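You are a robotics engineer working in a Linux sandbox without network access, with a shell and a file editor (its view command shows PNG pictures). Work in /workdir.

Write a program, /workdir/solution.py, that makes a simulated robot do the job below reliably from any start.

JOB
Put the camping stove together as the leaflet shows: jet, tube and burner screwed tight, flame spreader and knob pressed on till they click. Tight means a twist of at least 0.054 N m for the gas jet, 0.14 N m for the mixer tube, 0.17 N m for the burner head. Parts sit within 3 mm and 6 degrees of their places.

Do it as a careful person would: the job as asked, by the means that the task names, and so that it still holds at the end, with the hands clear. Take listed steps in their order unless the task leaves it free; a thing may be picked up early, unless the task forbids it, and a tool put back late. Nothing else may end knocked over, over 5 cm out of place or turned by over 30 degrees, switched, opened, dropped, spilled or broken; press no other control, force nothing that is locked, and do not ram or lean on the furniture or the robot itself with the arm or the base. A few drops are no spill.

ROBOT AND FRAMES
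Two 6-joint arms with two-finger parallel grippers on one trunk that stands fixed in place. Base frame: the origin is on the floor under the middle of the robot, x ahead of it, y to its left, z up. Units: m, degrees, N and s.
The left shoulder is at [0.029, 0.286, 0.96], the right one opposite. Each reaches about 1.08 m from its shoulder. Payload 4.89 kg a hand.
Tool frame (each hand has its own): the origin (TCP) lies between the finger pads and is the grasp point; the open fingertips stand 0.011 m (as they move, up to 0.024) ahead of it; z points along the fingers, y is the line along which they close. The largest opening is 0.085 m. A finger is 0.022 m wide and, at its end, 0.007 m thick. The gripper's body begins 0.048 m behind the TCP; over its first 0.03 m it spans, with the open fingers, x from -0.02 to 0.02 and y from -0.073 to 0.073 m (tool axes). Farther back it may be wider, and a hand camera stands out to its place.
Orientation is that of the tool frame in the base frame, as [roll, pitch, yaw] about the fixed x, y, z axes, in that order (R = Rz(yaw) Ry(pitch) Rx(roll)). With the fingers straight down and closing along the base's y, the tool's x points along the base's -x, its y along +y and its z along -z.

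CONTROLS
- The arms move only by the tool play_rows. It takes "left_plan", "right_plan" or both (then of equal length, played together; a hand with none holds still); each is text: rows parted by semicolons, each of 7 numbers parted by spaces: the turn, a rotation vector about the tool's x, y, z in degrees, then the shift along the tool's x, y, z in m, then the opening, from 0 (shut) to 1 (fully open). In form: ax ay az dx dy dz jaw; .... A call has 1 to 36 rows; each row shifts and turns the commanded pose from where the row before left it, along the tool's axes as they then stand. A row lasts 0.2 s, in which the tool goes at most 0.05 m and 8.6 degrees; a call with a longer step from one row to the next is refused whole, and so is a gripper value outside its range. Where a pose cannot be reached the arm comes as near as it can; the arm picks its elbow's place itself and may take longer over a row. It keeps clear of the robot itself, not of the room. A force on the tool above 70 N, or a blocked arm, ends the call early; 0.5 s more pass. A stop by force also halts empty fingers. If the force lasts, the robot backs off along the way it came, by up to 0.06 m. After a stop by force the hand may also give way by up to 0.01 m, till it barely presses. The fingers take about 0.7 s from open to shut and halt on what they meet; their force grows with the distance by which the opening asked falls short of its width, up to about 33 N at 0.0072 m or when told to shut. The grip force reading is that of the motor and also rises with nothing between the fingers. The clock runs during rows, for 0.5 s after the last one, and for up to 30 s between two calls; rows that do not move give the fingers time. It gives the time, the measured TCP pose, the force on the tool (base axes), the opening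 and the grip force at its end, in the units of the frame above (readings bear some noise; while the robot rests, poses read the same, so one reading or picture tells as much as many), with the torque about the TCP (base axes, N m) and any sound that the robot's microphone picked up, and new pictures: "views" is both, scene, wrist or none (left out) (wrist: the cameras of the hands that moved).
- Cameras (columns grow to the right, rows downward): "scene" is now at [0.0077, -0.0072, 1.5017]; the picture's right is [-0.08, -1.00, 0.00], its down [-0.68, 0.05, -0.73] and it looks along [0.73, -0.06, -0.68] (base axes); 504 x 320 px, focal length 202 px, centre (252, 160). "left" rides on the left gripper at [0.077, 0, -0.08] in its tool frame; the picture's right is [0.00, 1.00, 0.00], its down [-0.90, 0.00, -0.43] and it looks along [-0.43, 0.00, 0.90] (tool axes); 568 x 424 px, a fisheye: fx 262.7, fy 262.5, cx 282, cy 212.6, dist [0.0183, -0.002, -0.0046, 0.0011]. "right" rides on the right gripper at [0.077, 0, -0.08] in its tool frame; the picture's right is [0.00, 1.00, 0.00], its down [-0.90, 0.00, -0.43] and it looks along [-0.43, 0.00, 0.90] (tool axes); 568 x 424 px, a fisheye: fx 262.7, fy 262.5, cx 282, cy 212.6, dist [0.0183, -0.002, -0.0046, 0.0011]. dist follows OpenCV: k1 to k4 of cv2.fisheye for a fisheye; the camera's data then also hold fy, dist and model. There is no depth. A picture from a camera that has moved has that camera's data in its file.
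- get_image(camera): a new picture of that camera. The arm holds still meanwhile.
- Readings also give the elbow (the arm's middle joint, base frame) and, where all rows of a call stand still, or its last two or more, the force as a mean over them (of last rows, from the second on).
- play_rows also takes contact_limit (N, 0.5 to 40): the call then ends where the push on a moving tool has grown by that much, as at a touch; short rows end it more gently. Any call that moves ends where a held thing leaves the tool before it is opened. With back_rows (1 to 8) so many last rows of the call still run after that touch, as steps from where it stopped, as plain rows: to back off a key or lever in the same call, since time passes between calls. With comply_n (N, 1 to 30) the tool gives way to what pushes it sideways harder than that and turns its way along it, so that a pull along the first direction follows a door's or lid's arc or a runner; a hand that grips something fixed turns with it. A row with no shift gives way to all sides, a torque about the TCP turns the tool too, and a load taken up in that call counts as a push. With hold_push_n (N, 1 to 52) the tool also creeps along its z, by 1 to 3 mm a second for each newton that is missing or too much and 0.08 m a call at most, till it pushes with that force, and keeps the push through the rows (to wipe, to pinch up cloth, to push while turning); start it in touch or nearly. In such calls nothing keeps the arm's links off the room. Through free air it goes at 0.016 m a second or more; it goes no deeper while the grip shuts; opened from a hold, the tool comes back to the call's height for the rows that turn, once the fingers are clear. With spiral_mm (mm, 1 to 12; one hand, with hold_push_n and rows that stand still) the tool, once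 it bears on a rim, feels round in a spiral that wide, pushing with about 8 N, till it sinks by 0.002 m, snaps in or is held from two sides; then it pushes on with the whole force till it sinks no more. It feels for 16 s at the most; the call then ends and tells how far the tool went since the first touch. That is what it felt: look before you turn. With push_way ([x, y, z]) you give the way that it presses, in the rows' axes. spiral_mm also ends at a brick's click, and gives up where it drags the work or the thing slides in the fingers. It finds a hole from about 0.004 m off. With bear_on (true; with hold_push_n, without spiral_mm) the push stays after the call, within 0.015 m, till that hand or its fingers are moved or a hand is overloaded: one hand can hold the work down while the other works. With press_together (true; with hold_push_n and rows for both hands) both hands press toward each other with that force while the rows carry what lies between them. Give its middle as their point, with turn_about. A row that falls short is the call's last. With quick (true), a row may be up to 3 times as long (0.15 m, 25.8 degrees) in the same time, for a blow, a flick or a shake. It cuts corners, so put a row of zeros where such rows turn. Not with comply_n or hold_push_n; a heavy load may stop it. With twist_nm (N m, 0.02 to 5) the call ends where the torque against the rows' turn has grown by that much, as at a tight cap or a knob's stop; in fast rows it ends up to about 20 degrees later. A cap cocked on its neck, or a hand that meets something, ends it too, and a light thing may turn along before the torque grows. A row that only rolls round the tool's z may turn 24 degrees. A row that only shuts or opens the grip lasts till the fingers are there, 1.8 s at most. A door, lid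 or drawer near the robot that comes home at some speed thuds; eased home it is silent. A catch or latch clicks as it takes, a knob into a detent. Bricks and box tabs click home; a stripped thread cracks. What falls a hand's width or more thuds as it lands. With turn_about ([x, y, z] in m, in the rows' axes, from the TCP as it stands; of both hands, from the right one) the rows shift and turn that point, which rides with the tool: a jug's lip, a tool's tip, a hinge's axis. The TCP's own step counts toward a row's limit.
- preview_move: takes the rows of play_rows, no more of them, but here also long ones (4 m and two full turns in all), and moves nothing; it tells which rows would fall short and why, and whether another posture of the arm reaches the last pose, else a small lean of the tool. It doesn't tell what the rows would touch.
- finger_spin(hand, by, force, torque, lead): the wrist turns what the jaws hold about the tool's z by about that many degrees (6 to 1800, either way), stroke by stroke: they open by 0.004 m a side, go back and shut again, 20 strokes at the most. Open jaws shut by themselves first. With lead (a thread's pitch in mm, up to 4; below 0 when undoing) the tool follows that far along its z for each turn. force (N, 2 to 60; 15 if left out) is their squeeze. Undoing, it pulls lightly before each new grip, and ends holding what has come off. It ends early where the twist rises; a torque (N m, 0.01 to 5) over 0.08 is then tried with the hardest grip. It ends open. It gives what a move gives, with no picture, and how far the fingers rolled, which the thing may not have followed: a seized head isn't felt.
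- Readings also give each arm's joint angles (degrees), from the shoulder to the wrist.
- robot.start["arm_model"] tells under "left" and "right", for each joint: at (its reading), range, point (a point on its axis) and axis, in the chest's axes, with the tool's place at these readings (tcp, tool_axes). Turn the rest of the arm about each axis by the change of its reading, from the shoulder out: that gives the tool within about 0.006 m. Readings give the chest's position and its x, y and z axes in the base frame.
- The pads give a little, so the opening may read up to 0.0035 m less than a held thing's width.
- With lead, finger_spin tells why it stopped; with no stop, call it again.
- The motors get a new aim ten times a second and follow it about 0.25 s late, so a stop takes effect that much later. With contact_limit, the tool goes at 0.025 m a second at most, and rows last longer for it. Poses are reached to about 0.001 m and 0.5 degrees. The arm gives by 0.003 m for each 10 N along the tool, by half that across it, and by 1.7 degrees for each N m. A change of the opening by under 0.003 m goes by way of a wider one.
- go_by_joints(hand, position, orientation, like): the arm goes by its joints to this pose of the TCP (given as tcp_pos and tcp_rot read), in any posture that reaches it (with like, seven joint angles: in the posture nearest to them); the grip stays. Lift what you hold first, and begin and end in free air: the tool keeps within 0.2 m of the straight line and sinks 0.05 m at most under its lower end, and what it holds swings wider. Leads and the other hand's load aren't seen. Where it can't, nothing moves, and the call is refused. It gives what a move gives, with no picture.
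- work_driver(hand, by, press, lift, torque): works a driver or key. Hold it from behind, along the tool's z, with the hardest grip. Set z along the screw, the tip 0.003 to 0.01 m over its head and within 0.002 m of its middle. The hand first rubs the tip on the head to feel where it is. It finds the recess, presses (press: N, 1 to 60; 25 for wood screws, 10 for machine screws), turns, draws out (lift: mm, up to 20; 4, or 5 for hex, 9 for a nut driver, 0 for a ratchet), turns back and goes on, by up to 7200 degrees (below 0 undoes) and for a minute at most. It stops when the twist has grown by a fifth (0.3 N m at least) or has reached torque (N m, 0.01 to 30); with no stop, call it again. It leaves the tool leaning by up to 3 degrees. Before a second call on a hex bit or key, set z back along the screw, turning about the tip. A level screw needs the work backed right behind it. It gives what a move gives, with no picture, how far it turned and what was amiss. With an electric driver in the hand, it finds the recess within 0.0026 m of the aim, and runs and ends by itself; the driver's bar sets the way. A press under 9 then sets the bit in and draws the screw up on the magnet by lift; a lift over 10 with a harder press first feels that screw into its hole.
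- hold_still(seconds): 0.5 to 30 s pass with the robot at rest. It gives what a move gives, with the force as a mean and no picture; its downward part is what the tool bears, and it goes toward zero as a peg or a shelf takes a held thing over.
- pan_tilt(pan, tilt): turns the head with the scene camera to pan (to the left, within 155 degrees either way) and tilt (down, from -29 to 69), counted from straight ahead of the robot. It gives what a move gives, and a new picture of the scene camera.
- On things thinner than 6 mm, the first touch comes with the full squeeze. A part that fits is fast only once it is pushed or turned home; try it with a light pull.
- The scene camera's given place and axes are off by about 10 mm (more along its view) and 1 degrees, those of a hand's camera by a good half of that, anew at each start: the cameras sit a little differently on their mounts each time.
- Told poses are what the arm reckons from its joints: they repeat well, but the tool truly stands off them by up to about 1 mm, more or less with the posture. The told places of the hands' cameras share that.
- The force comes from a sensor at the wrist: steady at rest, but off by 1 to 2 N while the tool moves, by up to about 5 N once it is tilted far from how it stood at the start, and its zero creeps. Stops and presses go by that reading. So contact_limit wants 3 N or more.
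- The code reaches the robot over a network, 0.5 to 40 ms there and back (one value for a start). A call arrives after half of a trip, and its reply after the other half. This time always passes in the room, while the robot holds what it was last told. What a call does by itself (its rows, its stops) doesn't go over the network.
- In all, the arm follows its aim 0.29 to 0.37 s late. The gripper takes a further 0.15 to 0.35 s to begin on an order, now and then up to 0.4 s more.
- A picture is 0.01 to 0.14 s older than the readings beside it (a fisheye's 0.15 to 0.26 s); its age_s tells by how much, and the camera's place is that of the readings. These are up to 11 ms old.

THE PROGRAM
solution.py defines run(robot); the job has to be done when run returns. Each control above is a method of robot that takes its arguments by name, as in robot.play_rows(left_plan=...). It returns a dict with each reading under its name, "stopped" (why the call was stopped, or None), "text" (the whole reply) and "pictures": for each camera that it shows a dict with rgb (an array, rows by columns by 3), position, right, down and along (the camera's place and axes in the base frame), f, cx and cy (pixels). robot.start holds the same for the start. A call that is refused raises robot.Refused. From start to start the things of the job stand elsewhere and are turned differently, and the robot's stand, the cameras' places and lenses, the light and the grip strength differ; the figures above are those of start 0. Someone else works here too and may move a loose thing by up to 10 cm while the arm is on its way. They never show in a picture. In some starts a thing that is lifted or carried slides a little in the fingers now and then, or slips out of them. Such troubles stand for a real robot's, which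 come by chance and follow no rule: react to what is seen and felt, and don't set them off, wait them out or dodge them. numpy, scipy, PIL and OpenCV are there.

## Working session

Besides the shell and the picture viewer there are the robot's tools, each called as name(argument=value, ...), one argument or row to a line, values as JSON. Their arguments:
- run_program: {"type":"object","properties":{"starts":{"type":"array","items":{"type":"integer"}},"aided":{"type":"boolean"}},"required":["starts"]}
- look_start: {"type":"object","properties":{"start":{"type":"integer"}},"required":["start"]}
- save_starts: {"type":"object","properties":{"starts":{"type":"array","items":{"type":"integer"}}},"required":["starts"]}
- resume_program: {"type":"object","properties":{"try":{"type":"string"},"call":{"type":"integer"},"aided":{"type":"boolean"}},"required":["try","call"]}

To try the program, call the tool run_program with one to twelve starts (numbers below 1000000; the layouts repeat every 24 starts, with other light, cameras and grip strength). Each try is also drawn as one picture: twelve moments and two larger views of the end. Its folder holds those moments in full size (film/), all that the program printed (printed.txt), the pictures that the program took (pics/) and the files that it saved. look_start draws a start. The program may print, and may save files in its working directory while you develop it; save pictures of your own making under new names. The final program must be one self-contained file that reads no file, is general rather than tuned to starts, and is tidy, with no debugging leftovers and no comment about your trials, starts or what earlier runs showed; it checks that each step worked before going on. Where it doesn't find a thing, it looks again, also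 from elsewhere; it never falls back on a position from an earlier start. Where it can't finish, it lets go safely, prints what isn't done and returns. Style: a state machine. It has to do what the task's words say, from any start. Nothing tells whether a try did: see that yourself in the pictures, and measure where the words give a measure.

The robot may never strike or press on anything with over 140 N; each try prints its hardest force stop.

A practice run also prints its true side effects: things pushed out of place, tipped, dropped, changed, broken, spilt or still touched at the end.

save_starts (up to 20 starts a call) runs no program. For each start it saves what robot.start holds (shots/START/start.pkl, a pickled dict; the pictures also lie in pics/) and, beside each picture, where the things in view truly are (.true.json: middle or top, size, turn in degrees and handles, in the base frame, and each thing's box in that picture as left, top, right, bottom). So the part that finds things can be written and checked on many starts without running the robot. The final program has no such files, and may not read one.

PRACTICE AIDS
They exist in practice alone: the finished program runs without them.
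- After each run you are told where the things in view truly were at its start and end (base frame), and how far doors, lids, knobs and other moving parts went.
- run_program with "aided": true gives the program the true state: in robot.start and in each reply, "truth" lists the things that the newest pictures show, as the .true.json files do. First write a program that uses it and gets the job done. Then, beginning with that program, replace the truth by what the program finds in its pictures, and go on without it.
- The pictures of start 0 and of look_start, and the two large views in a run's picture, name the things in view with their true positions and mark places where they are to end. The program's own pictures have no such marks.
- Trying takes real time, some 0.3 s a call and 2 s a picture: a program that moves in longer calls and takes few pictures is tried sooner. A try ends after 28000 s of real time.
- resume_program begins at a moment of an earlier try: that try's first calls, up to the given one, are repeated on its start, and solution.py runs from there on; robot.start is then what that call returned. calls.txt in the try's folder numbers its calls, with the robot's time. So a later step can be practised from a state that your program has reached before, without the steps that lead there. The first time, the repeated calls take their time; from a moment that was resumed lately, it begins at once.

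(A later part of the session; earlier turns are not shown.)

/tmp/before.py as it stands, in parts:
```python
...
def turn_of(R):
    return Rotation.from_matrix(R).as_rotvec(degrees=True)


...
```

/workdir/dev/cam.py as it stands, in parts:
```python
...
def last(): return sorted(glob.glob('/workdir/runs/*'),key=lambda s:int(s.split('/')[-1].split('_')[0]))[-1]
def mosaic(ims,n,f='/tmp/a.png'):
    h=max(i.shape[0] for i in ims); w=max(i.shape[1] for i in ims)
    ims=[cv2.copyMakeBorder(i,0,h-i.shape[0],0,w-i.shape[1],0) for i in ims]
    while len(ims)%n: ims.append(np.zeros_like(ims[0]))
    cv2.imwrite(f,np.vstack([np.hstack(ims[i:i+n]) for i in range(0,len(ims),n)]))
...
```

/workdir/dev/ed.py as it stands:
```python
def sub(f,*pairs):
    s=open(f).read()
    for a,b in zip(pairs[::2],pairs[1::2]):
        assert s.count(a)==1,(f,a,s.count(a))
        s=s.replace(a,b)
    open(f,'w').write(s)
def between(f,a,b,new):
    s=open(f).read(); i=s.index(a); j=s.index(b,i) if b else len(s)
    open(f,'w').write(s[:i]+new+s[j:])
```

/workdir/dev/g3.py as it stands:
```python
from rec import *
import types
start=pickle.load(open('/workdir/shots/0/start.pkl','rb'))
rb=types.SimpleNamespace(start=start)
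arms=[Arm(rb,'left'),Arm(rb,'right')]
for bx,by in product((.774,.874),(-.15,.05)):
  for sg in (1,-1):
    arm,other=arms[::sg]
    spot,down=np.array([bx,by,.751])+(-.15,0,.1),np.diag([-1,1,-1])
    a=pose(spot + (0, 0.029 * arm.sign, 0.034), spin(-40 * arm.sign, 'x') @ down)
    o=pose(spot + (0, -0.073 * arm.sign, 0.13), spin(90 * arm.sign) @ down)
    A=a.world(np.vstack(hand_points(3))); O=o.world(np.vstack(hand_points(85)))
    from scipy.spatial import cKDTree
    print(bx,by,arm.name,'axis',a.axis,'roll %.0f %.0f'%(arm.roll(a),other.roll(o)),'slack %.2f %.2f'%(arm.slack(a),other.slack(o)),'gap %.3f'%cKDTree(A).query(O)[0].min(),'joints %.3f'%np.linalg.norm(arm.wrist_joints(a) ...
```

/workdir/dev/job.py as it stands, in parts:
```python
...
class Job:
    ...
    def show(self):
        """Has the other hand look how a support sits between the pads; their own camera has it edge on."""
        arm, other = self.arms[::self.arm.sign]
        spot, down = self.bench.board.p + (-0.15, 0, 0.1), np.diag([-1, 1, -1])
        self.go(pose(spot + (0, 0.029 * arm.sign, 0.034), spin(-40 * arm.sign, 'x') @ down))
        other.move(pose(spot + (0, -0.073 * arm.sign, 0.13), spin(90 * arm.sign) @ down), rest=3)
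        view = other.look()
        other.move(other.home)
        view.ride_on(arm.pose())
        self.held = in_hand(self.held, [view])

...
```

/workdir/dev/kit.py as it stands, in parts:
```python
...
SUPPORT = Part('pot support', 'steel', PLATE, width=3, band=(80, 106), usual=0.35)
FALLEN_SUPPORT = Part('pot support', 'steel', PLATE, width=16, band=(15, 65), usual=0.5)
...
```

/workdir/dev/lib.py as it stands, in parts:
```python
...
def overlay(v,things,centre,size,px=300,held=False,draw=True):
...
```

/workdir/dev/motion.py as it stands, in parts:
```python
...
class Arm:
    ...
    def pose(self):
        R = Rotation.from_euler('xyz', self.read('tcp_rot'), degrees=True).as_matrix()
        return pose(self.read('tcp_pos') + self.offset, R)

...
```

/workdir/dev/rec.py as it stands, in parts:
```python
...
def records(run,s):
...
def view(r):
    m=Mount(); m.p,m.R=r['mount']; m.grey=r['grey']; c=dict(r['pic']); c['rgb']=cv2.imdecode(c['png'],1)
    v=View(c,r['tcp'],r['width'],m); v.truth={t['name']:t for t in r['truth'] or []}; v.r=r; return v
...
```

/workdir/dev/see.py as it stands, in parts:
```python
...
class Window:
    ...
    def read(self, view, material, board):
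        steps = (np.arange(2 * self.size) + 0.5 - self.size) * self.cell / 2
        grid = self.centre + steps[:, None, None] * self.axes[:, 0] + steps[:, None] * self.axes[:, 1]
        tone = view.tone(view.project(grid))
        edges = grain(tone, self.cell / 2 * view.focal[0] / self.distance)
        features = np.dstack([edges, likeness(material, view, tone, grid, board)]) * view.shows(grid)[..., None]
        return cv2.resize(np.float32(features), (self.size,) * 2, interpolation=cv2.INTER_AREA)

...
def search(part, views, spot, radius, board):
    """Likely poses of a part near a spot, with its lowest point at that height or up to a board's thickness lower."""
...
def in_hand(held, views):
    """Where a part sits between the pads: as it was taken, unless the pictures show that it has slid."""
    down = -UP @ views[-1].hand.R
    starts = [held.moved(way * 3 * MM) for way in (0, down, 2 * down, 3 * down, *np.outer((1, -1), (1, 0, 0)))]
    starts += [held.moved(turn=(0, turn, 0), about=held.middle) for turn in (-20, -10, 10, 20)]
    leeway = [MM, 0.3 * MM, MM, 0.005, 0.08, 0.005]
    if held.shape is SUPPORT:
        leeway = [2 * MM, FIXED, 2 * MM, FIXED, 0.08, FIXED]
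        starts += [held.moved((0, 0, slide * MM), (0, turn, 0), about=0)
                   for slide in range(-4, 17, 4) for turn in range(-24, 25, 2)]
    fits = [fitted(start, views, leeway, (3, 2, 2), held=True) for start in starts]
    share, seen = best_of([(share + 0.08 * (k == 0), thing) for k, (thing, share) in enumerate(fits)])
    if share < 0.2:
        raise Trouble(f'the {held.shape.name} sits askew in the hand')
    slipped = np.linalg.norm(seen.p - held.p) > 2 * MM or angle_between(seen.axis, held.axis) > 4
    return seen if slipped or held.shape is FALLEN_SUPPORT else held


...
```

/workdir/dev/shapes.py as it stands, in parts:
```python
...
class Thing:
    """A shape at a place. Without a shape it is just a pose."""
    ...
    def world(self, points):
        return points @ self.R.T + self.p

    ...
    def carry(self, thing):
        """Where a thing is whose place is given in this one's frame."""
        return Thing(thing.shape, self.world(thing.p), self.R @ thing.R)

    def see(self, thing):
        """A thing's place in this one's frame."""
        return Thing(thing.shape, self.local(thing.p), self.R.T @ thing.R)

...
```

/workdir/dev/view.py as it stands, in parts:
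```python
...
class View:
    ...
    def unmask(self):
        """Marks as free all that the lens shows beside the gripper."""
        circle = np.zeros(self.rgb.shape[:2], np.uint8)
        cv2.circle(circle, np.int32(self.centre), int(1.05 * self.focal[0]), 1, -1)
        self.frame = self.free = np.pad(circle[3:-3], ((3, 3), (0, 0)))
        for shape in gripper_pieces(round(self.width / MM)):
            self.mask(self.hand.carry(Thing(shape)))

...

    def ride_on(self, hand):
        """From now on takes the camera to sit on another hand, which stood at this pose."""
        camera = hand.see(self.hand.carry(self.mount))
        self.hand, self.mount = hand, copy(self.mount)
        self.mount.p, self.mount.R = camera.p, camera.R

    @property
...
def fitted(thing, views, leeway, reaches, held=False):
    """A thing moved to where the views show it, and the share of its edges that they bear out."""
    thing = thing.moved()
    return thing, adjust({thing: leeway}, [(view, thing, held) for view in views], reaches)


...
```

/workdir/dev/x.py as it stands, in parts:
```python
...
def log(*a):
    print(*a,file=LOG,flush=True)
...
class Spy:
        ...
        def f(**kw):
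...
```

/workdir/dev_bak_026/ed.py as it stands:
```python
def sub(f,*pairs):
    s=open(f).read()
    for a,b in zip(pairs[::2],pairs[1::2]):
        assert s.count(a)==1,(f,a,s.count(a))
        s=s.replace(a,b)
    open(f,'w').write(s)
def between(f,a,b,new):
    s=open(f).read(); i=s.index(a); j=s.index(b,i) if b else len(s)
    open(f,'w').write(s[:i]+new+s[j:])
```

View /tmp/a.png

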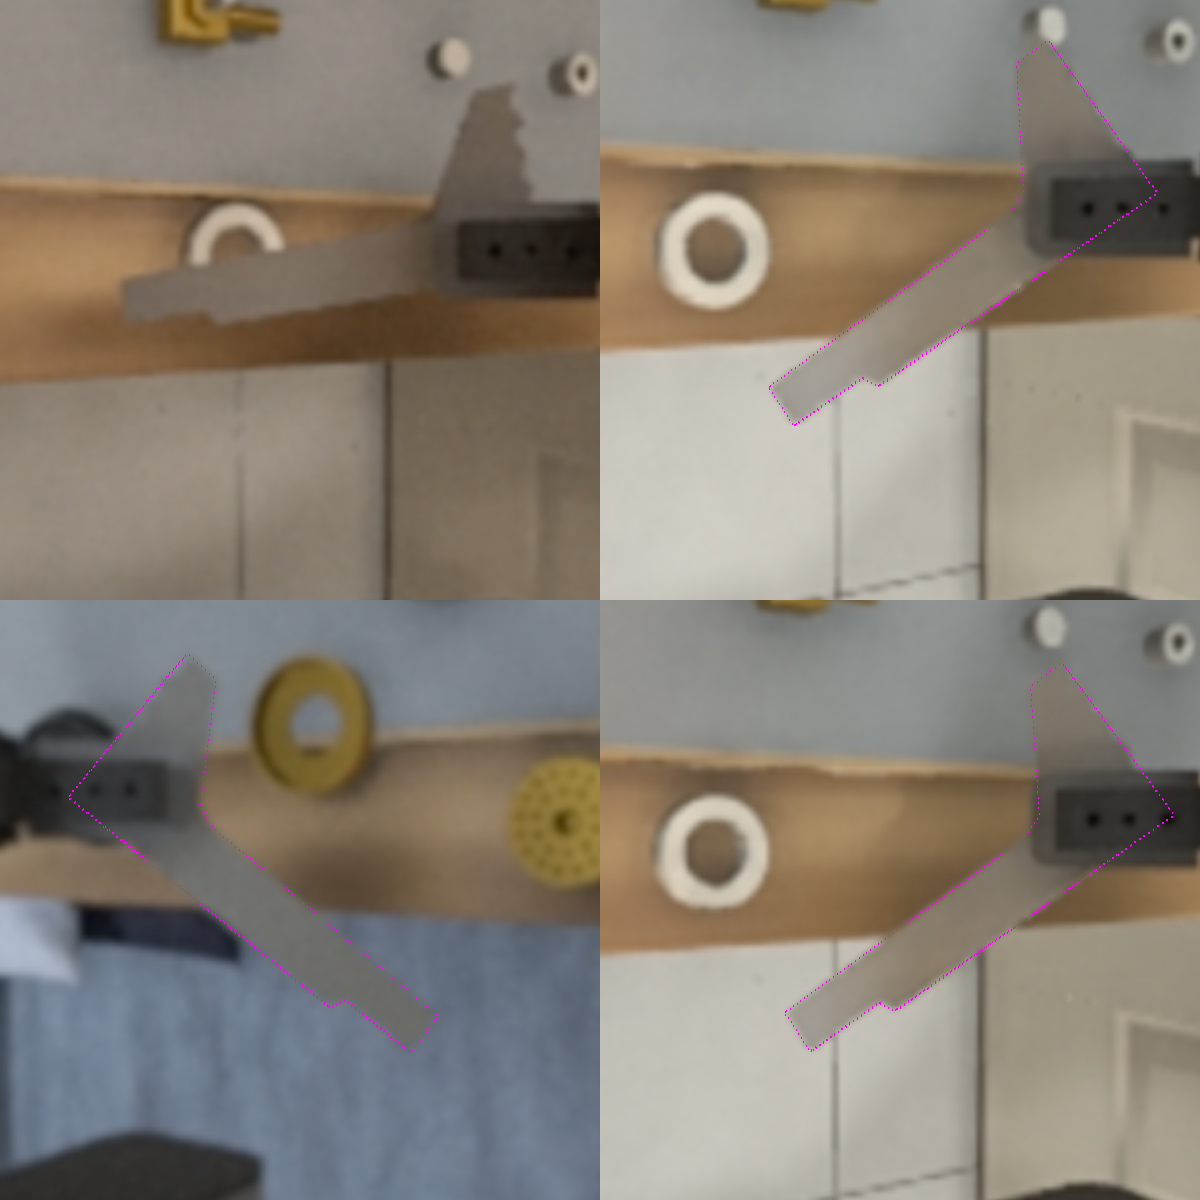

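```bash
cd /workdir/dev; export OMP_NUM_THREADS=1 OPENBLAS_NUM_THREADS=1; for off in "-.09,-.1*sg,.13" "-.09,-.12*sg,.12" "-.08,-.13*sg,.11"; do sed -e "s/(-.15,0,.1)/($off)/" g3.py > g3b.py; echo $off; python g3b.py | cut -d' ' -f1-3,8-22 | sed 's/cam.*//' ; done
```

```text
-.09,-.1*sg,.13
0.774 -0.15 left  -0.64 -0.77] roll -35 -93 slack 0.12 0.22 gap 0.094 joints 0.299 
0.774 -0.15 right   0.64 -0.77] roll 6 68 slack 0.26 0.12 gap 0.094 joints 0.299 
0.774 0.05 left  -0.64 -0.77] roll -17 -76 slack 0.23 0.17 gap 0.094 joints 0.299 
0.774 0.05 right   0.64 -0.77] roll 27 84 slack 0.18 0.20 gap 0.094 joints 0.299 
0.874 -0.15 left  -0.64 -0.77] roll -31 -93 slack 0.04 0.13 gap 0.094 joints 0.299 
0.874 -0.15 right   0.64 -0.77] roll 5 71 slack 0.17 0.04 gap 0.094 joints 0.299 
0.874 0.05 left  -0.64 -0.77] roll -15 -78 slack 0.14 0.08 gap 0.094 joints 0.299 
0.874 0.05 right   0.64 -0.77] roll 24 85 slack 0.10 0.11 gap 0.094 joints 0.299 
-.09,-.12*sg,.12
0.774 -0.15 left  -0.64 -0.77] roll -36 -95 slack 0.11 0.23 gap 0.094 joints 0.299 
0.774 -0.15 right   0.64 -0.77] roll 8 69 slack 0.26 0.14 gap 0.094 joints 0.299 
0.774 0.05 left  -0.64 -0.77] roll -19 -77 slack 0.22 0.18 gap 0.094 joints 0.299 
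0.774 0.05 right   0.64 -0.77] roll 29 86 slack 0.17 0.21 gap 0.094 joints 0.299 
0.874 -0.15 left  -0.64 -0.77] roll -33 -95 slack 0.03 0.14 gap 0.094 joints 0.299 
0.874 -0.15 right   0.64 -0.77] roll 7 72 slack 0.16 0.06 gap 0.094 joints 0.299 
0.874 0.05 left  -0.64 -0.77] roll -17 -79 slack 0.13 0.10 gap 0.094 joints 0.299 
0.874 0.05 right   0.64 -0.77] roll 25 87 slack 0.09 0.12 gap 0.094 joints 0.299 
-.08,-.13*sg,.11
0.774 -0.15 left  -0.64 -0.77] roll -37 -96 slack 0.10 0.23 gap 0.094 joints 0.299 
0.774 -0.15 right   0.64 -0.77] roll 9 70 slack 0.25 0.14 gap 0.094 joints 0.299 
0.774 0.05 left  -0.64 -0.77] roll -20 -78 slack 0.21 0.18 gap 0.094 joints 0.299 
0.774 0.05 right   0.64 -0.77] roll 29 87 slack 0.16 0.21 gap 0.094 joints 0.299 
0.874 -0.15 left  -0.64 -0.77] roll -33 -95 slack 0.02 0.14 gap 0.094 joints 0.299 
0.874 -0.15 right   0.64 -0.77] roll 8 73 slack 0.15 0.06 gap 0.094 joints 0.299 
0.874 0.05 left  -0.64 -0.77] roll -18 -80 slack 0.12 0.09 gap 0.094 joints 0.299 
0.874 0.05 right   0.64 -0.77] roll 26 87 slack 0.07 0.12 gap 0.094 joints 0.299 
```

```bash
cd /workdir/dev; cat > p1.py <<'E'
from ed import *
sub('see.py','return seen if slipped or held.shape is FALLEN_SUPPORT else held','return held if held.shape.round and not slipped else seen')
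sub('job.py','self.bench.board.p + (-0.15, 0, 0.1)','self.bench.board.p + (-0.09, -0.1 * arm.sign, 0.13)')
E
python p1.py; cat debug.py e11.py > x.py; sh build.sh x.py
```

```text
2141 ../solution.py
```

run_program(
  starts=[3,5,13,17,7,22],
  aided=true,
)

```text
start 3: the program ran to its end; ended at 631 s after 367 calls; force stops 0; side effects: none; picture: runs/028_start3/film.png
truly, at the start (base frame, m): pot support middle [0.932, -0.061, 0.805], turned 180.0 degrees; pot support middle [0.932, -0.113, 0.805], turned 180.0 degrees; pot support middle [0.932, -0.165, 0.805], turned 180.0 degrees; priming dish middle [0.734, 0.003, 0.752], turned -94.0 degrees; wick ring middle [0.733, 0.238, 0.751], turned -48.0 degrees; air collar middle [0.718, 0.117, 0.747], turned 11.0 degrees; wind guard middle [0.937, 0.353, 0.749], turned 166.0 degrees; gas jet middle [0.784, 0.275, 0.76], turned -175.0 degrees; mixer tube middle [0.987, 0.101, 0.774], turned -9.0 degrees; burner head middle [0.796, -0.226, 0.757], turned -120.0 degrees; flame spreader middle [0.946, -0.233, 0.751], turned -57.0 degrees; valve knob middle [0.871, -0.087, 0.76], turned 13.0 degrees
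truly, at the end (base frame, m): pot support middle [0.926, 0.05, 0.816], turned 0.0 degrees; pot support middle [0.858, 0.09, 0.816], turned 120.0 degrees; pot support middle [0.858, 0.01, 0.816], turned -120.0 degrees; priming dish middle [0.734, 0.003, 0.752], turned -94.0 degrees; wick ring middle [0.732, 0.238, 0.751], turned -48.0 degrees; air collar middle [0.718, 0.117, 0.747], turned 11.0 degrees; wind guard middle [0.937, 0.353, 0.749], turned 166.0 degrees; gas jet middle [0.784, 0.275, 0.76], turned -175.0 degrees; mixer tube middle [0.987, 0.101, 0.774], turned -9.0 degrees; burner head middle [0.796, -0.226, 0.757], turned -120.0 degrees; flame spreader middle [0.946, -0.233, 0.751], turned -57.0 degrees; valve knob middle [0.871, -0.087, 0.76], turned 13.0 degrees; door middle [0.25, -0.622, 0.999], turned to 0.0 degrees (shut 0.0, open 100.0)
truly, parts that move: door turns from 0 (shut) to 100 (open) degrees: 0 at the start, 0 to 0 on the way, 0 at the end
The stove is put together.

start 5: the program ran to its end; ended at 981 s after 502 calls; force stops 0; side effects: none; picture: runs/028_start5/film.png
truly, at the start (base frame, m): pot support middle [0.932, -0.111, 0.805], turned 180.0 degrees; pot support middle [0.932, -0.163, 0.805], turned 180.0 degrees; pot support middle [0.932, -0.215, 0.805], turned 180.0 degrees; priming dish middle [0.733, 0.032, 0.752], turned 170.0 degrees; wick ring middle [0.94, 0.256, 0.753], turned 9.0 degrees; air collar middle [0.991, 0.058, 0.758], turned -117.0 degrees; wind guard middle [0.735, 0.2, 0.756], turned -110.0 degrees; gas jet middle [0.747, -0.076, 0.76], turned 97.0 degrees; mixer tube middle [0.831, 0.19, 0.774], turned 143.0 degrees; burner head middle [0.779, -0.133, 0.766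], turned -95.0 degrees; flame spreader middle [0.722, -0.242, 0.754], turned 97.0 degrees; valve knob middle [0.988, -0.272, 0.749], turned 151.0 degrees; stove base middle [0.874, 0.0, 0.77], turned -90.0 degrees; stove kit board middle [0.875, 0.0, 0.754], turned -90.0 degrees
truly, at the end (base frame, m): pot support middle [0.856, 0.039, 0.816], turned 120.0 degrees; pot support middle [0.926, 0.002, 0.816], turned 0.0 degrees; pot support middle [0.857, -0.04, 0.816], turned -120.0 degrees; priming dish middle [0.733, 0.032, 0.752], turned 169.0 degrees; wick ring middle [0.94, 0.256, 0.753], turned 9.0 degrees; air collar middle [0.991, 0.058, 0.758], turned -117.0 degrees; wind guard middle [0.735, 0.2, 0.756], turned -110.0 degrees; gas jet middle [0.747, -0.076, 0.76], turned 97.0 degrees; mixer tube middle [0.831, 0.19, 0.774], turned 143.0 degrees; burner head middle [0.779, -0.133, 0.766], turned -95.0 degrees; flame spreader middle [0.722, -0.242, 0.754], turned 97.0 degrees; valve knob middle [0.988, -0.272, 0.749], turned 151.0 degrees; door middle [0.25, -0.672, 0.999], turned to 0.0 degrees (shut 0.0, open 100.0)
truly, parts that move: door turns from 0 (shut) to 100 (open) degrees: 0 at the start, 0 to 0 on the way, 0 at the end
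set_down: right arm: out of reach
insert: the pot support sits askew in the hand
The stove is put together.

start 13: the program ran to its end; ended at 728 s after 407 calls; force stops 0; side effects: none; picture: runs/028_start13/film.png
truly, at the start (base frame, m): pot support middle [0.932, -0.211, 0.805], turned 180.0 degrees; pot support middle [0.932, -0.263, 0.805], turned 180.0 degrees; pot support middle [0.932, -0.315, 0.805], turned 180.0 degrees; priming dish middle [0.8, 0.105, 0.755], turned -90.0 degrees; wick ring middle [0.748, -0.112, 0.756], turned -142.0 degrees; air collar middle [0.998, 0.116, 0.758], turned -54.0 degrees; wind guard middle [0.925, 0.18, 0.749], turned -64.0 degrees; gas jet middle [0.801, 0.11, 0.757], turned 2.0 degrees; mixer tube middle [0.946, 0.04, 0.774], turned -103.0 degrees; burner head middle [0.714, -0.011, 0.755], turned -147.0 degrees; valve knob middle [0.868, -0.345, 0.76], turned 158.0 degrees
truly, at the end (base frame, m): pot support middle [0.856, -0.139, 0.816], turned -120.0 degrees; pot support middle [0.859, -0.06, 0.816], turned 120.0 degrees; pot support middle [0.926, -0.1, 0.816], turned 0.0 degrees; priming dish middle [0.8, 0.105, 0.755], turned -90.0 degrees; wick ring middle [0.748, -0.112, 0.756], turned -142.0 degrees; air collar middle [0.998, 0.116, 0.758], turned -54.0 degrees; wind guard middle [0.925, 0.18, 0.749], turned -64.0 degrees; gas jet middle [0.801, 0.11, 0.757], turned 2.0 degrees; mixer tube middle [0.946, 0.04, 0.774], turned -103.0 degrees; burner head middle [0.714, -0.011, 0.755], turned -147.0 degrees; flame spreader middle [0.995, -0.051, 0.762], turned 155.0 degrees; valve knob middle [0.868, -0.345, 0.76], turned 158.0 degrees; door middle [0.25, -0.772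, 0.999], turned to 0.0 degrees (shut 0.0, open 100.0)
truly, parts that move: door turns from 0 (shut) to 100 (open) degrees: 0 at the start, 0 to 0 on the way, 0 at the end
insert: right arm: out of reach
The stove is put together.

start 17: the program ran to its end; ended at 805 s after 441 calls; force stops 0; side effects: none; picture: runs/028_start17/film.png
truly, at the start (base frame, m): pot support middle [0.932, -0.161, 0.805], turned 180.0 degrees; pot support middle [0.932, -0.213, 0.805], turned 180.0 degrees; pot support middle [0.932, -0.265, 0.805], turned 180.0 degrees; priming dish middle [0.73, 0.033, 0.751], turned 100.0 degrees; wick ring middle [0.828, 0.231, 0.745], turned 156.0 degrees; air collar middle [0.746, -0.059, 0.758], turned 136.0 degrees; wind guard middle [0.95, 0.075, 0.76], turned -90.0 degrees; gas jet middle [0.814, 0.124, 0.76], turned 144.0 degrees; mixer tube middle [0.752, 0.243, 0.763], turned -55.0 degrees; burner head middle [0.85, -0.224, 0.766], turned 174.0 degrees; flame spreader middle [0.829, -0.355, 0.751], turned -120.0 degrees; valve knob middle [0.729, -0.16, 0.749], turned 142.0 degrees; stove base middle [0.874, -0.05, 0.77], turned -90.0 degrees; stove kit board middle [0.875, -0.05, 0.754], turned -90.0 degrees
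truly, at the end (base frame, m): pot support middle [0.926, -0.052, 0.816], turned 0.0 degrees; pot support middle [0.857, -0.09, 0.816], turned -120.0 degrees; pot support middle [0.858, -0.01, 0.816], turned 119.0 degrees; priming dish middle [0.73, 0.033, 0.751], turned 100.0 degrees; wick ring middle [0.828, 0.231, 0.745], turned 156.0 degrees; air collar middle [0.746, -0.059, 0.758], turned 136.0 degrees; wind guard middle [0.95, 0.075, 0.76], turned -90.0 degrees; gas jet middle [0.814, 0.124, 0.76], turned 144.0 degrees; mixer tube middle [0.752, 0.243, 0.763], turned -55.0 degrees; burner head middle [0.85, -0.224, 0.766], turned 174.0 degrees; flame spreader middle [0.829, -0.355, 0.751], turned -120.0 degrees; valve knob middle [0.729, -0.16, 0.749], turned 142.0 degrees; door middle [0.25, -0.722, 0.999], turned to 0.0 degrees (shut 0.0, open 100.0)
truly, parts that move: door turns from 0 (shut) to 100 (open) degrees: 0 at the start, 0 to 0 on the way, 0 at the end
set_down: right arm: out of reach
The stove is put together.

start 7: the program ran to its end; ended at 550 s after 327 calls; force stops 0; side effects: none; picture: runs/028_start7/film.png
truly, at the start (base frame, m): pot support middle [0.882, -0.161, 0.805], turned 180.0 degrees; pot support middle [0.882, -0.213, 0.805], turned 180.0 degrees; pot support middle [0.882, -0.265, 0.805], turned 180.0 degrees; priming dish middle [0.821, 0.287, 0.744], turned -158.0 degrees; wick ring middle [0.93, 0.068, 0.756], turned -135.0 degrees; air collar middle [0.672, 0.096, 0.747], turned -101.0 degrees; wind guard middle [0.892, 0.173, 0.76], turned -52.0 degrees; gas jet middle [0.799, 0.244, 0.746], turned 50.0 degrees; mixer tube middle [0.862, 0.089, 0.774], turned 135.0 degrees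; burner head middle [0.755, 0.089, 0.766], turned -41.0 degrees; flame spreader middle [0.7, -0.041, 0.762], turned 55.0 degrees; valve knob middle [0.854, -0.357, 0.749], turned -8.0 degrees; stove base middle [0.824, -0.05, 0.77], turned -90.0 degrees
truly, at the end (base frame, m): pot support middle [0.808, -0.091, 0.816], turned -120.0 degrees; pot support middle [0.808, -0.01, 0.816], turned 120.0 degrees; pot support middle [0.876, -0.048, 0.816], turned 0.0 degrees; priming dish middle [0.821, 0.287, 0.744], turned -158.0 degrees; wick ring middle [0.93, 0.068, 0.756], turned -135.0 degrees; air collar middle [0.672, 0.096, 0.747], turned -101.0 degrees; wind guard middle [0.892, 0.173, 0.76], turned -52.0 degrees; gas jet middle [0.799, 0.244, 0.746], turned 50.0 degrees; mixer tube middle [0.862, 0.089, 0.774], turned 135.0 degrees; burner head middle [0.755, 0.089, 0.766], turned -42.0 degrees; flame spreader middle [0.7, -0.041, 0.762], turned 55.0 degrees; valve knob middle [0.854, -0.357, 0.749], turned -8.0 degrees; door middle [0.2, -0.722, 0.999], turned to 0.0 degrees (shut 0.0, open 100.0)
truly, parts that move: door turns from 0 (shut) to 100 (open) degrees: 0 at the start, 0 to 0 on the way, 0 at the end
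The stove is put together.

start 22: the program ran to its end; ended at 534 s after 328 calls; force stops 0; side effects: none; picture: runs/028_start22/film.png
truly, at the start (base frame, m): pot support middle [0.882, -0.161, 0.805], turned 180.0 degrees; pot support middle [0.882, -0.213, 0.805], turned 180.0 degrees; pot support middle [0.882, -0.265, 0.805], turned 180.0 degrees; priming dish middle [0.683, 0.178, 0.751], turned 84.0 degrees; wick ring middle [0.804, 0.129, 0.756], turned -37.0 degrees; air collar middle [0.868, 0.241, 0.747], turned -117.0 degrees; wind guard middle [0.907, 0.104, 0.76], turned -90.0 degrees; gas jet middle [0.861, 0.181, 0.76], turned -170.0 degrees; mixer tube middle [0.949, -0.084, 0.774], turned 1.0 degrees; burner head middle [0.817, -0.213, 0.766], turned -65.0 degrees; flame spreader middle [0.644, 0.05, 0.751], turned 136.0 degrees; valve knob middle [0.936, -0.298, 0.76], turned -122.0 degrees; stove base middle [0.824, -0.05, 0.77], turned -90.0 degrees; stove kit board middle [0.825, -0.05, 0.754], turned -90.0 degrees
truly, at the end (base frame, m): pot support middle [0.807, -0.09, 0.816], turned -120.0 degrees; pot support middle [0.806, -0.011, 0.816], turned 119.0 degrees; pot support middle [0.876, -0.048, 0.816], turned 0.0 degrees; priming dish middle [0.682, 0.178, 0.751], turned 84.0 degrees; wick ring middle [0.804, 0.129, 0.756], turned -37.0 degrees; air collar middle [0.868, 0.241, 0.747], turned -117.0 degrees; wind guard middle [0.907, 0.104, 0.76], turned -90.0 degrees; gas jet middle [0.861, 0.181, 0.76], turned -170.0 degrees; mixer tube middle [0.949, -0.084, 0.774], turned 1.0 degrees; burner head middle [0.817, -0.213, 0.766], turned -65.0 degrees; flame spreader middle [0.644, 0.05,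 0.751], turned 136.0 degrees; valve knob middle [0.936, -0.298, 0.76], turned -122.0 degrees; door middle [0.2, -0.722, 0.999], turned to 0.0 degrees (shut 0.0, open 100.0)
truly, parts that move: door turns from 0 (shut) to 100 (open) degrees: 0 at the start, 0 to 0 on the way, 0 at the end
The stove is put together.
```

```bash
cd /workdir; cat > dev/sl.sh <<'E'
r=$1; shift; for s in "$@"; do echo "== $s"; grep -E 'SLID|TROUBLE|^@(insert|set_down|recover)|LOWER' /workdir/runs/0${r}_start$s/log.txt | sed -E 's/LOWER pot support offset \[([^]]*)\] miss \[([^]]*)\].*/L \2/' | awk '/^  L/{printf "%.0f ", $4; next} {print ""; printf "%s ", substr($0,1,150)}'; echo; done
E
sh dev/sl.sh 28 3 5 13 17 7 22
```

```text
== 3

@insert #48 pot support right 25 25 25 24 25 25 25 
  SLID [14.   -0.    0.91] [-0.    6.81 -0.  ] now [783.29 155.83 871.8 ] 42 [[0.784, 0.156, 0.872], 42] 22 22 18 1 
@insert #140 pot support left 20 20 -1 
@insert #187 pot support left 28 28 27 27 27 27 27 
  SLID [10.33  0.   -0.16] [ 0.    5.69 -0.  ] now [766.9  -55.94 873.  ] 53 [[0.766, -0.055, 0.874], 53] 22 22 1 
@insert #285 pot support right 28 28 27 27 27 27 27 
  SLID [-6.13  0.    5.35] [ 0.   -3.42 -0.  ] now [797.69 156.52 871.24] 40 [[0.798, 0.157, 0.871], 40] 22 22 1 
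== 5

@set_down #48 pot support right 23 23 23 23 23 23 23 
  SLID [ 7.11 -0.    5.13] [0.   3.08 0.  ] now [793.09 105.78 873.08] 40 [[0.793, 0.106, 0.873], 40] 
TROUBLE set_down right arm: out of reach 
@recover #105 pot support right 
  SLID [-0.13 -0.   -0.07] [ 0.   -0.25  0.  ] now [794.24 106.87 873.17] 40 [[0.794, 0.107, 0.873], 40] 18 18 -0 
@set_down #184 pot support right 
  SLID [-0.37 -0.   -0.64] [-0.   -0.47 -0.  ] now [798.03 100.68 877.97] 40 [[0.797, 0.101, 0.877], 40] 18 18 0 
@insert #227 pot support right 
  SLID [-0.49 -0.   -0.64] [-0.   -0.34 -0.  ] now [761.08  97.79 881.57] 44 [[0.761, 0.098, 0.881], 44] 21 21 -0 
@insert #275 pot support left 29 29 29 28 28 28 29 
  SLID [11.19  0.    1.09] [ 0.    6.91 -0.  ] now [ 767.84 -108.38  871.09] 54 [[0.767, -0.108, 0.871], 54] 21 21 0 
@insert #373 pot support right 4 7 
TROUBLE insert the pot support sits askew in the hand 
@recover #389 pot support right 
  SLID [16.73 -0.    3.24] [0.   8.74 0.  ] now [789.31 106.99 872.4 ] 41 [[0.789, 0.107, 0.872], 41] 18 18 -0 
@insert #468 pot support right 
  SLID [-0.22  0.   -0.41] [ 0.   -0.09 -0.  ] now [772.5  101.83 875.81] 52 [[0.772, 0.102, 0.875], 52] 22 22 1 
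== 13

@insert #48 pot support right 25 25 25 25 25 24 25 
  SLID [ 9.76 -0.    5.35] [0.   5.39 0.  ] now [797.62   1.94 877.54] 40 [[0.798, 0.002, 0.878], 40] 
TROUBLE insert right arm: out of reach 
@recover #104 pot support right 
  SLID [-0.4  -0.    0.65] [ 0.   -0.22 -0.  ] now [797.49   2.42 878.6 ] 40 [[0.798, 0.002, 0.879], 40] 17 17 -1 
@insert #185 pot support right 
  SLID [-0.19  0.   -0.11] [-0.   -0.29  0.  ] now [801.93  -0.4  881.4 ] 41 [[0.802, 0.0, 0.882], 41] 21 21 -0 
@insert #234 pot support right 23 23 23 23 23 23 23 
  SLID [-11.07  -0.     2.18] [ 0.   -5.93 -0.  ] now [801.28   3.49 875.5 ] 41 [[0.801, 0.003, 0.876], 41] 20 21 -1 
@insert #328 pot support right 22 22 22 22 22 22 22 
  SLID [-3.49  0.    1.19] [ 0.   -1.57 -0.  ] now [797.72   4.15 874.9 ] 40 [[0.798, 0.004, 0.876], 40] 21 21 -0 
== 17

@set_down #46 pot support right 24 24 24 24 24 24 24 
  SLID [9.71 0.   5.65] [ 0.    5.07 -0.  ] now [790.6   57.22 870.18] 40 [[0.791, 0.057, 0.87], 40] 
TROUBLE set_down right arm: out of reach 
@recover #96 pot support right 
  SLID [ 0.09 -0.    0.25] [ 0.   -0.05 -0.  ] now [791.4   58.4  870.32] 40 [[0.792, 0.058, 0.871], 40] 18 18 0 
@insert #180 pot support right 
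  SLID [-0.48 -0.   -0.68] [ 0.   -0.44  0.  ] now [794.94  52.23 875.26] 40 [[0.795, 0.053, 0.876], 40] 21 21 0 
@insert #218 pot support right 
  SLID [-0.56  0.   -0.  ] [ 0.   -0.15 -0.  ] now [764.41  51.48 878.88] 42 [[0.765, 0.052, 0.879], 41] 21 21 -0 
@insert #267 pot support right 23 23 23 23 23 23 23 
  SLID [-6.18 -0.    2.57] [-0.   -2.99  0.  ] now [799.96  55.1  873.62] 40 [[0.8, 0.055, 0.875], 40] 20 20 -1 
@insert #356 pot support right 25 25 24 24 24 24 24 
  SLID [ 8.71 -0.    3.71] [0.   4.87 0.  ] now [793.02  56.65 871.55] 40 [[0.793, 0.057, 0.872], 40] 21 20 -0 
== 7

@insert #48 pot support right 28 28 28 28 28 28 28 
  SLID [-11.82   0.     6.39] [-0.   -5.98  0.  ] now [755.44  57.16 873.5 ] 41 [[0.756, 0.057, 0.874], 41] 23 23 22 2 
@insert #151 pot support right 28 28 28 27 27 27 27 
  SLID [8.46 0.   6.53] [ 0.    4.15 -0.  ] now [741.63  57.79 870.74] 40 [[0.742, 0.058, 0.871], 40] 21 21 -0 
@insert #245 pot support right 27 27 26 26 26 26 26 
  SLID [-10.38   0.    15.02] [ 0.   -5.19 -0.  ] now [751.44  62.51 864.41] 40 [[0.751, 0.056, 0.873], 40] 16 16 -4 
== 22

@insert #48 pot support right 23 23 23 23 23 23 23 
  SLID [ 4.46 -0.   -1.  ] [ 0.    2.59 -0.  ] now [747.56  52.71 876.44] 40 [[0.748, 0.055, 0.874], 40] 25 25 4 
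@insert #148 pot support right 24 24 24 24 24 24 24 
  SLID [-12.21   0.     2.33] [-0.   -6.78 -0.  ] now [752.09  54.01 875.29] 40 [[0.752, 0.054, 0.876], 40] 21 21 0 
@insert #248 pot support right 26 26 25 25 25 25 25 
  SLID [9.05 0.   3.62] [ 0.    4.68 -0.  ] now [741.91  56.85 872.24] 40 [[0.742, 0.057, 0.872], 40] 21 21 0 
```

```bash
cd /workdir/dev; export OMP_NUM_THREADS=1 OPENBLAS_NUM_THREADS=1; cat > g4.py <<'E'
from rec import *
import re
ims=[]
for s in 3,5,13,17,7,22:
  R=records(28,s); L=open(f'/workdir/runs/028_start{s}/log.txt').read().split('\n')
  for r in R:
    if r['held'] and r['width']>.08:
        v=view(r); h=Thing(SUPPORT,*r['held'])
        hand='R' if r['hand']=='left' else 'L'
        l=[l for l in L if (m:=re.match(r'  #(\d+) '+hand,l)) and int(m[1])<r['n']][-1]
        p=np.array(eval(re.search(r' p=(\S+)',l)[1])); e=eval(re.search(r' r=(\S+)',l)[1])
        v.ride_on(pose(p,Rotation.from_euler('xyz',e,degrees=True).as_matrix()))
        t0=time.time(); f=in_hand(h,[v]); sh=fitted(f,[v],[1e-5]*6,(2,),held=True)[1]
        sup=[t['centre'] for t in r['truth'] if t['name']=='pot support']; m=v.hand.carry(f).world(np.array([.012,0,.054]))
        print(s,r['n'],(f.p-h.p)*1000,turn_of(f.R@h.R.T)[1].round(1),'share %.2f'%sh,(min(sup,key=lambda c:np.linalg.norm(c-m))-m)*1000 if sup else None,'%.1fs'%(time.time()-t0))
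        if s in(7,22): ims.append(overlay(v,[f],f.middle,.16,px=400,held=True))
mosaic(ims,3)
E
python g4.py
```

```text
3 94 [14.02 -0.    1.1 ] 6.8 share 0.35 [0.72 0.49 0.52] 1.5s
3 238 [10.31 -0.    0.3 ] 5.6 share 0.28 [-0.86  0.75  1.14] 1.5s
3 337 [-6.13  0.    5.62] -3.4 share 0.35 [0.3  0.76 0.13] 1.5s
5 102 [ 7.26 -0.    4.9 ] 3.1 share 0.38 [-0.09  0.4   0.2 ] 1.7s
5 110 [ 0.   -0.   -0.35] -0.3 share 0.40 [-0.23  0.34  0.07] 1.6s
5 189 [-0.22 -0.   -0.15] -0.5 share 0.40 [-0.05  0.03 -0.13] 1.6s
5 230 [-0.32 -0.   -0.91] -0.3 share 0.45 [-0.07  0.41 -0.31] 1.6s
5 325 [11.01  0.    1.38] 6.9 share 0.33 [-0.87  0.55 -0.31] 1.6s
5 394 [16.98 -0.    2.9 ] 8.8 share 0.35 [-0.29  0.23 -0.17] 1.6s
5 471 [-0.05  0.   -0.67] -0.1 share 0.46 [-0.48  0.38 -0.55] 1.6s
13 102 [ 9.64 -0.    5.16] 5.4 share 0.33 [0.37 0.01 0.35] 1.6s
13 110 [-0.49 -0.    0.51] -0.2 share 0.33 [ 0.5  -0.51  0.34] 1.6s
13 188 [-0.28  0.   -0.29] -0.3 share 0.35 [ 0.07 -0.67  0.51] 1.6s
13 279 [-11.12   0.     1.35] -6.0 share 0.32 [-0.21 -0.12 -0.09] 1.6s
13 379 [-3.59  0.    1.01] -1.6 share 0.27 [ 0.3  -0.21  1.01] 1.6s
17 93 [10.09  0.    5.51] 5.1 share 0.42 [ 0.39 -0.42  0.53] 1.7s
17 101 [ 0.47 -0.    0.19] -0.1 share 0.41 [ 0.6  -0.65  0.45] 1.6s
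17 183 [-0.09 -0.   -0.65] -0.4 share 0.47 [0.05 0.46 1.59] 1.7s
17 221 [-0.21  0.   -0.07] -0.2 share 0.35 [ 0.58  0.28 -0.12] 1.7s
17 310 [-5.66  0.    1.43] -2.9 share 0.36 [0.08 0.34 0.33] 1.6s
17 410 [ 9.09 -0.    3.62] 4.9 share 0.40 [-0.03 -0.89  0.21] 1.7s
7 96 [-11.69  -0.     6.58] -6.0 share 0.28 [ 0.55 -0.17  0.46] 1.6s
7 199 [8.56 0.   6.73] 4.1 share 0.30 [0.37 0.19 0.23] 1.6s
7 294 [-10.26   0.    15.2 ] -5.2 share 0.28 [-0.44 -6.52  8.54] 1.5s
22 99 [ 4.65 -0.   -0.6 ] 2.6 share 0.32 [ 0.45  1.95 -2.8 ] 1.6s
22 199 [-12.    -0.     2.64] -6.8 share 0.34 [-0.06 -0.3   0.29] 1.4s
22 298 [9.25 0.   3.91] 4.7 share 0.31 [ 0.08 -0.13  0.32] 1.5s
```

View /tmp/a.png

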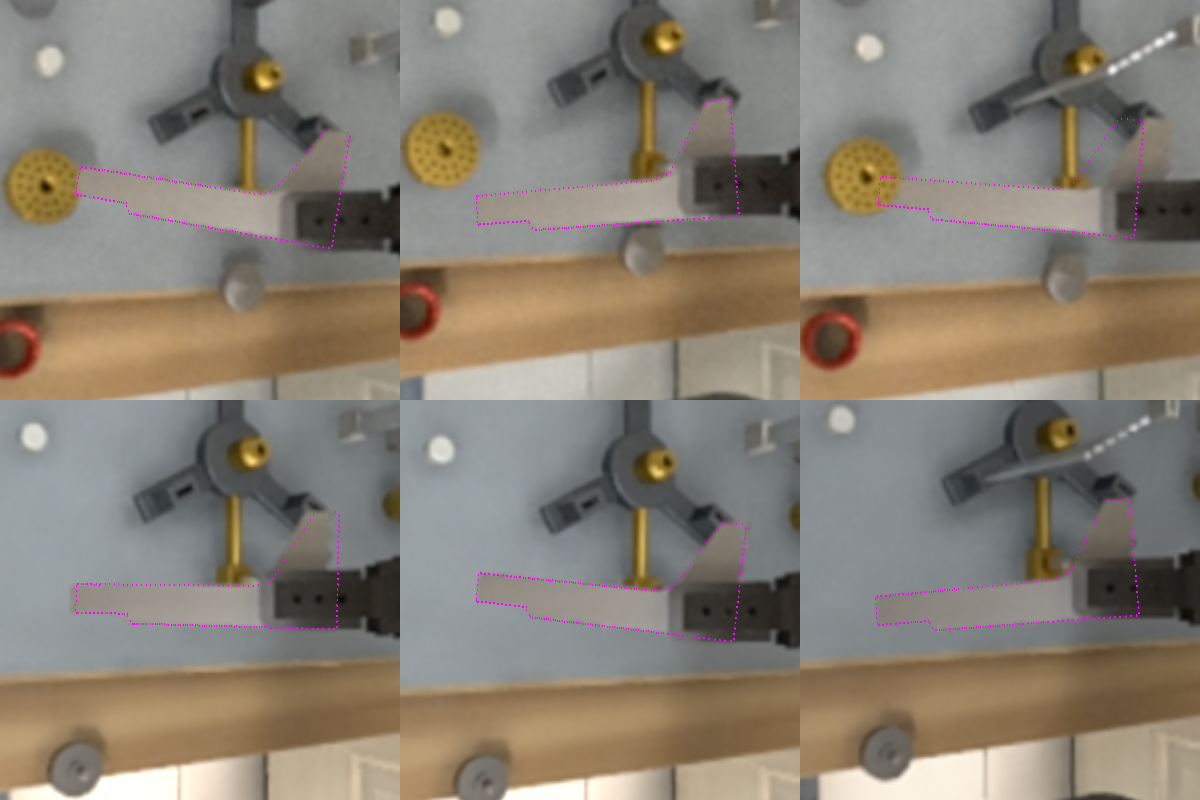

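```bash
cd /workdir/dev; export OMP_NUM_THREADS=1 OPENBLAS_NUM_THREADS=1; cat > p1.py <<'E'
from ed import *
sub('view.py','''    def ride_on(self, hand):
        """From now on takes the camera to sit on another hand, which stood at this pose."""
        camera = hand.see(self.hand.carry(self.mount))
        self.hand, self.mount = hand, copy(self.mount)
        self.mount.p, self.mount.R = camera.p, camera.R
''','''    def ride_on(self, hand, width):
        """From now on takes the camera to sit on another hand, whose fingers hide some of what they hold."""
        camera = hand.see(self.hand.carry(self.mount))
        self.hand, self.width, self.mount = hand, width, copy(self.mount)
        self.mount.p, self.mount.R = camera.p, camera.R
        self.unmask()
        self.frame = self.free
''')
sub('job.py','view.ride_on(arm.pose())','view.ride_on(arm.pose(), SUPPORT.width)')
sub('g4.py','as_matrix()))','as_matrix()),.003)','for s in 3,5,13,17,7,22:\n  R=records(28,s); L=open(f\'/workdir/runs/028_start','for run,s in [(28,s) for s in (3,5,13,17,7,22)]+[(27,s) for s in (2,11,4,19,0,8)]:\n  R=records(run,s); L=open(f\'/workdir/runs/0{run}_start')
E
python p1.py; python g4.py | awk '{print}' | sed -E 's/\[[^]]*\] //' | paste - - | cut -c1-150
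```

```text
3 94 7.0 share 0.40 [0.66 0.46 0.55] 1.4s	3 238 4.7 share 0.32 [-0.34  0.57  0.93] 2.0s
3 337 -3.4 share 0.41 [0.29 0.66 0.26] 1.6s	5 102 3.2 share 0.44 [-0.13  0.44  0.15] 1.6s
5 110 -0.1 share 0.44 [-0.29  0.4  -0.  ] 1.6s	5 189 -0.4 share 0.44 [-0.1  -0.04 -0.05] 1.7s
5 230 -0.3 share 0.51 [-0.08  0.41 -0.32] 1.6s	5 325 6.7 share 0.36 [-0.79  0.53 -0.34] 1.6s
5 394 9.1 share 0.39 [-0.37  0.36 -0.32] 2.0s	5 471 -0.1 share 0.53 [-0.47  0.38 -0.56] 1.7s
13 102 5.4 share 0.32 [0.36 0.06 0.29] 1.6s	13 110 -0.1 share 0.38 [ 0.48  0.07 -0.34] 1.6s
13 188 -0.3 share 0.41 [ 0.06 -0.6   0.43] 1.7s	13 279 -5.7 share 0.37 [-0.31 -0.44  0.29] 1.7s
13 379 -1.4 share 0.32 [ 0.13 -0.14  0.93] 1.7s	17 93 5.2 share 0.45 [ 0.34 -0.3   0.39] 1.6s
17 101 0.0 share 0.44 [ 0.57 -0.7   0.51] 1.6s	17 183 -0.3 share 0.52 [-0.02  0.36  1.71] 1.7s
17 221 -0.1 share 0.41 [0.6  0.14 0.05] 1.7s	17 310 -2.8 share 0.44 [0.02 0.15 0.56] 1.7s
17 410 5.2 share 0.44 [-0.25 -0.24 -0.55] 1.6s	7 96 -6.0 share 0.32 [ 0.55 -0.17  0.46] 1.3s
7 199 3.6 share 0.33 [0.37 0.08 0.36] 1.6s	7 294 -5.0 share 0.32 [0.51 0.   0.72] 1.7s
22 99 3.0 share 0.41 [ 0.29  0.17 -0.66] 1.5s	22 199 -6.7 share 0.39 [-0.11 -0.28  0.26] 1.5s
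22 298 5.2 share 0.35 [0.07 0.04 0.13] 1.3s	2 70 10.9 share 0.47 [ 0.52 -0.79  0.62] 1.6s
2 160 -0.0 share 0.43 [ 0.75 -1.3  -0.  ] 1.6s	2 204 0.3 share 0.43 [-0.16 -0.22 -0.24] 1.5s
2 293 6.2 share 0.51 [ 0.25 -0.63  0.3 ] 1.8s	2 383 -3.6 share 0.48 [ 0.74 -1.22  0.26] 1.7s
11 97 3.8 share 0.55 [-0.44 -0.24  0.23] 1.6s	11 203 9.5 share 0.53 [ 0.51 -0.39  0.32] 1.6s
11 303 7.5 share 0.55 [ 0.4   0.03 -0.65] 1.6s	4 99 5.9 share 0.56 [ 0.35 -0.21  0.11] 1.5s
4 107 0.2 share 0.57 [ 1.38 -0.57 -0.22] 1.4s	4 184 -0.1 share 0.48 [0.14 0.23 0.1 ] 1.4s
4 222 -3.2 share 0.60 [0.09 0.72 0.28] 1.4s	4 319 7.3 share 0.29 [-0.95  0.26 -0.32] 1.5s
4 413 4.8 share 0.60 [ 0.02 -0.26 -0.24] 1.5s	19 96 -2.9 share 0.50 [ 0.17 -0.32 -0.67] 1.5s
19 195 3.4 share 0.48 [-0.07 -0.73 -0.46] 1.3s	19 289 -5.2 share 0.50 [0.13 0.04 0.44] 1.4s
0 67 9.1 share 0.52 [-0.09  0.99  0.51] 1.1s	0 159 -0.1 share 0.39 [-1.35  0.5   0.12] 1.7s
0 222 7.9 share 0.56 [-0.31  0.09 -0.11] 1.3s	0 272 -1.3 share 0.51 [-0.9   0.74  0.19] 1.3s
0 351 -1.0 share 0.48 [0.04 0.06 0.33] 1.2s	0 451 -5.6 share 0.43 [-0.48  0.85  0.29] 1.1s
8 94 5.7 share 0.50 [-0.4   0.32  0.66] 1.3s	8 195 9.2 share 0.52 [-0.11 -0.06  0.44] 1.0s
8 274 -0.0 share 0.51 [-1.53  0.07 -0.77] 1.2s	8 346 10.1 share 0.57 [0.17 0.6  0.4 ] 1.1s
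8 424 3.2 share 0.53 [-0.81  0.06 -0.33] 0.9s	
```

```bash
cd /workdir; cat > dev/g6.py <<'E'
import glob,re,collections,numpy as np
D=collections.defaultdict(list)
for d in sorted(glob.glob('/workdir/runs/02[14-6]_start*')):
    part=None; st=None; last={}
    for l in open(d+'/log.txt'):
        if l.startswith('@'): w=l.split(); part=' '.join(w[2:-1])
        elif l.startswith('  stove') and '([' in l: st=eval(l[l.index('(['):])
        elif l.startswith('  seated True') and '[[' in l and st:
            c,t,z=eval(l[l.index('[['):]); a=np.radians(st[1]+90)
            post=np.array(st[0][:2])+.006*np.array([np.cos(a),np.sin(a)]); r=np.array(c[:2])-post
            r=np.array([[np.cos(a),np.sin(a)],[-np.sin(a),np.cos(a)]])@r
            if part=='valve knob': r=r-(-.078,0)
            if part=='pot support': r=min((r-.046*np.array([np.cos(b),np.sin(b)]) for b in np.radians([0,120,240])),key=np.linalg.norm)
            last[part+(str(len(last)) if part=='pot support' else '')]=(np.linalg.norm(r)*1000,t,z[0])
    for k,v in last.items(): D[k.rstrip('0123456789')].append(v)
for k,v in D.items():
    v=np.array(v); print(k,len(v),'off',np.percentile(v[:,0],[50,90,100]).round(1),'tilt',np.percentile(v[:,1],[50,90,100]),'foot',v[:,2].min(),v[:,2].max())
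E
python dev/g6.py
```

```text
priming dish 24 off [0. 1. 1.] tilt [0. 0. 0.] foot 0.767 0.767
wick ring 24 off [0.  1.  1.4] tilt [0. 0. 0.] foot 0.769 0.769
gas jet 24 off [0.  0.4 0.9] tilt [0. 0. 0.] foot 0.783 0.783
mixer tube 24 off [0.1 0.4 0.8] tilt [0. 0. 0.] foot 0.781 0.781
air collar 24 off [0.2 1.  1.2] tilt [0. 0. 0.] foot 0.784 0.784
wind guard 24 off [0.3 1.  1.5] tilt [0. 0. 0.] foot 0.813 0.813
burner head 24 off [0.3 0.8 0.9] tilt [0. 0. 0.] foot 0.815 0.815
flame spreader 24 off [0.3 0.9 0.9] tilt [0. 0. 0.] foot 0.836 0.836
valve knob 24 off [0.3 0.8 1. ] tilt [0. 0. 0.] foot 0.774 0.774
pot support 73 off [  1.3   2.2 194.2] tilt [1.  2.8 3. ] foot 0.751 0.762
```

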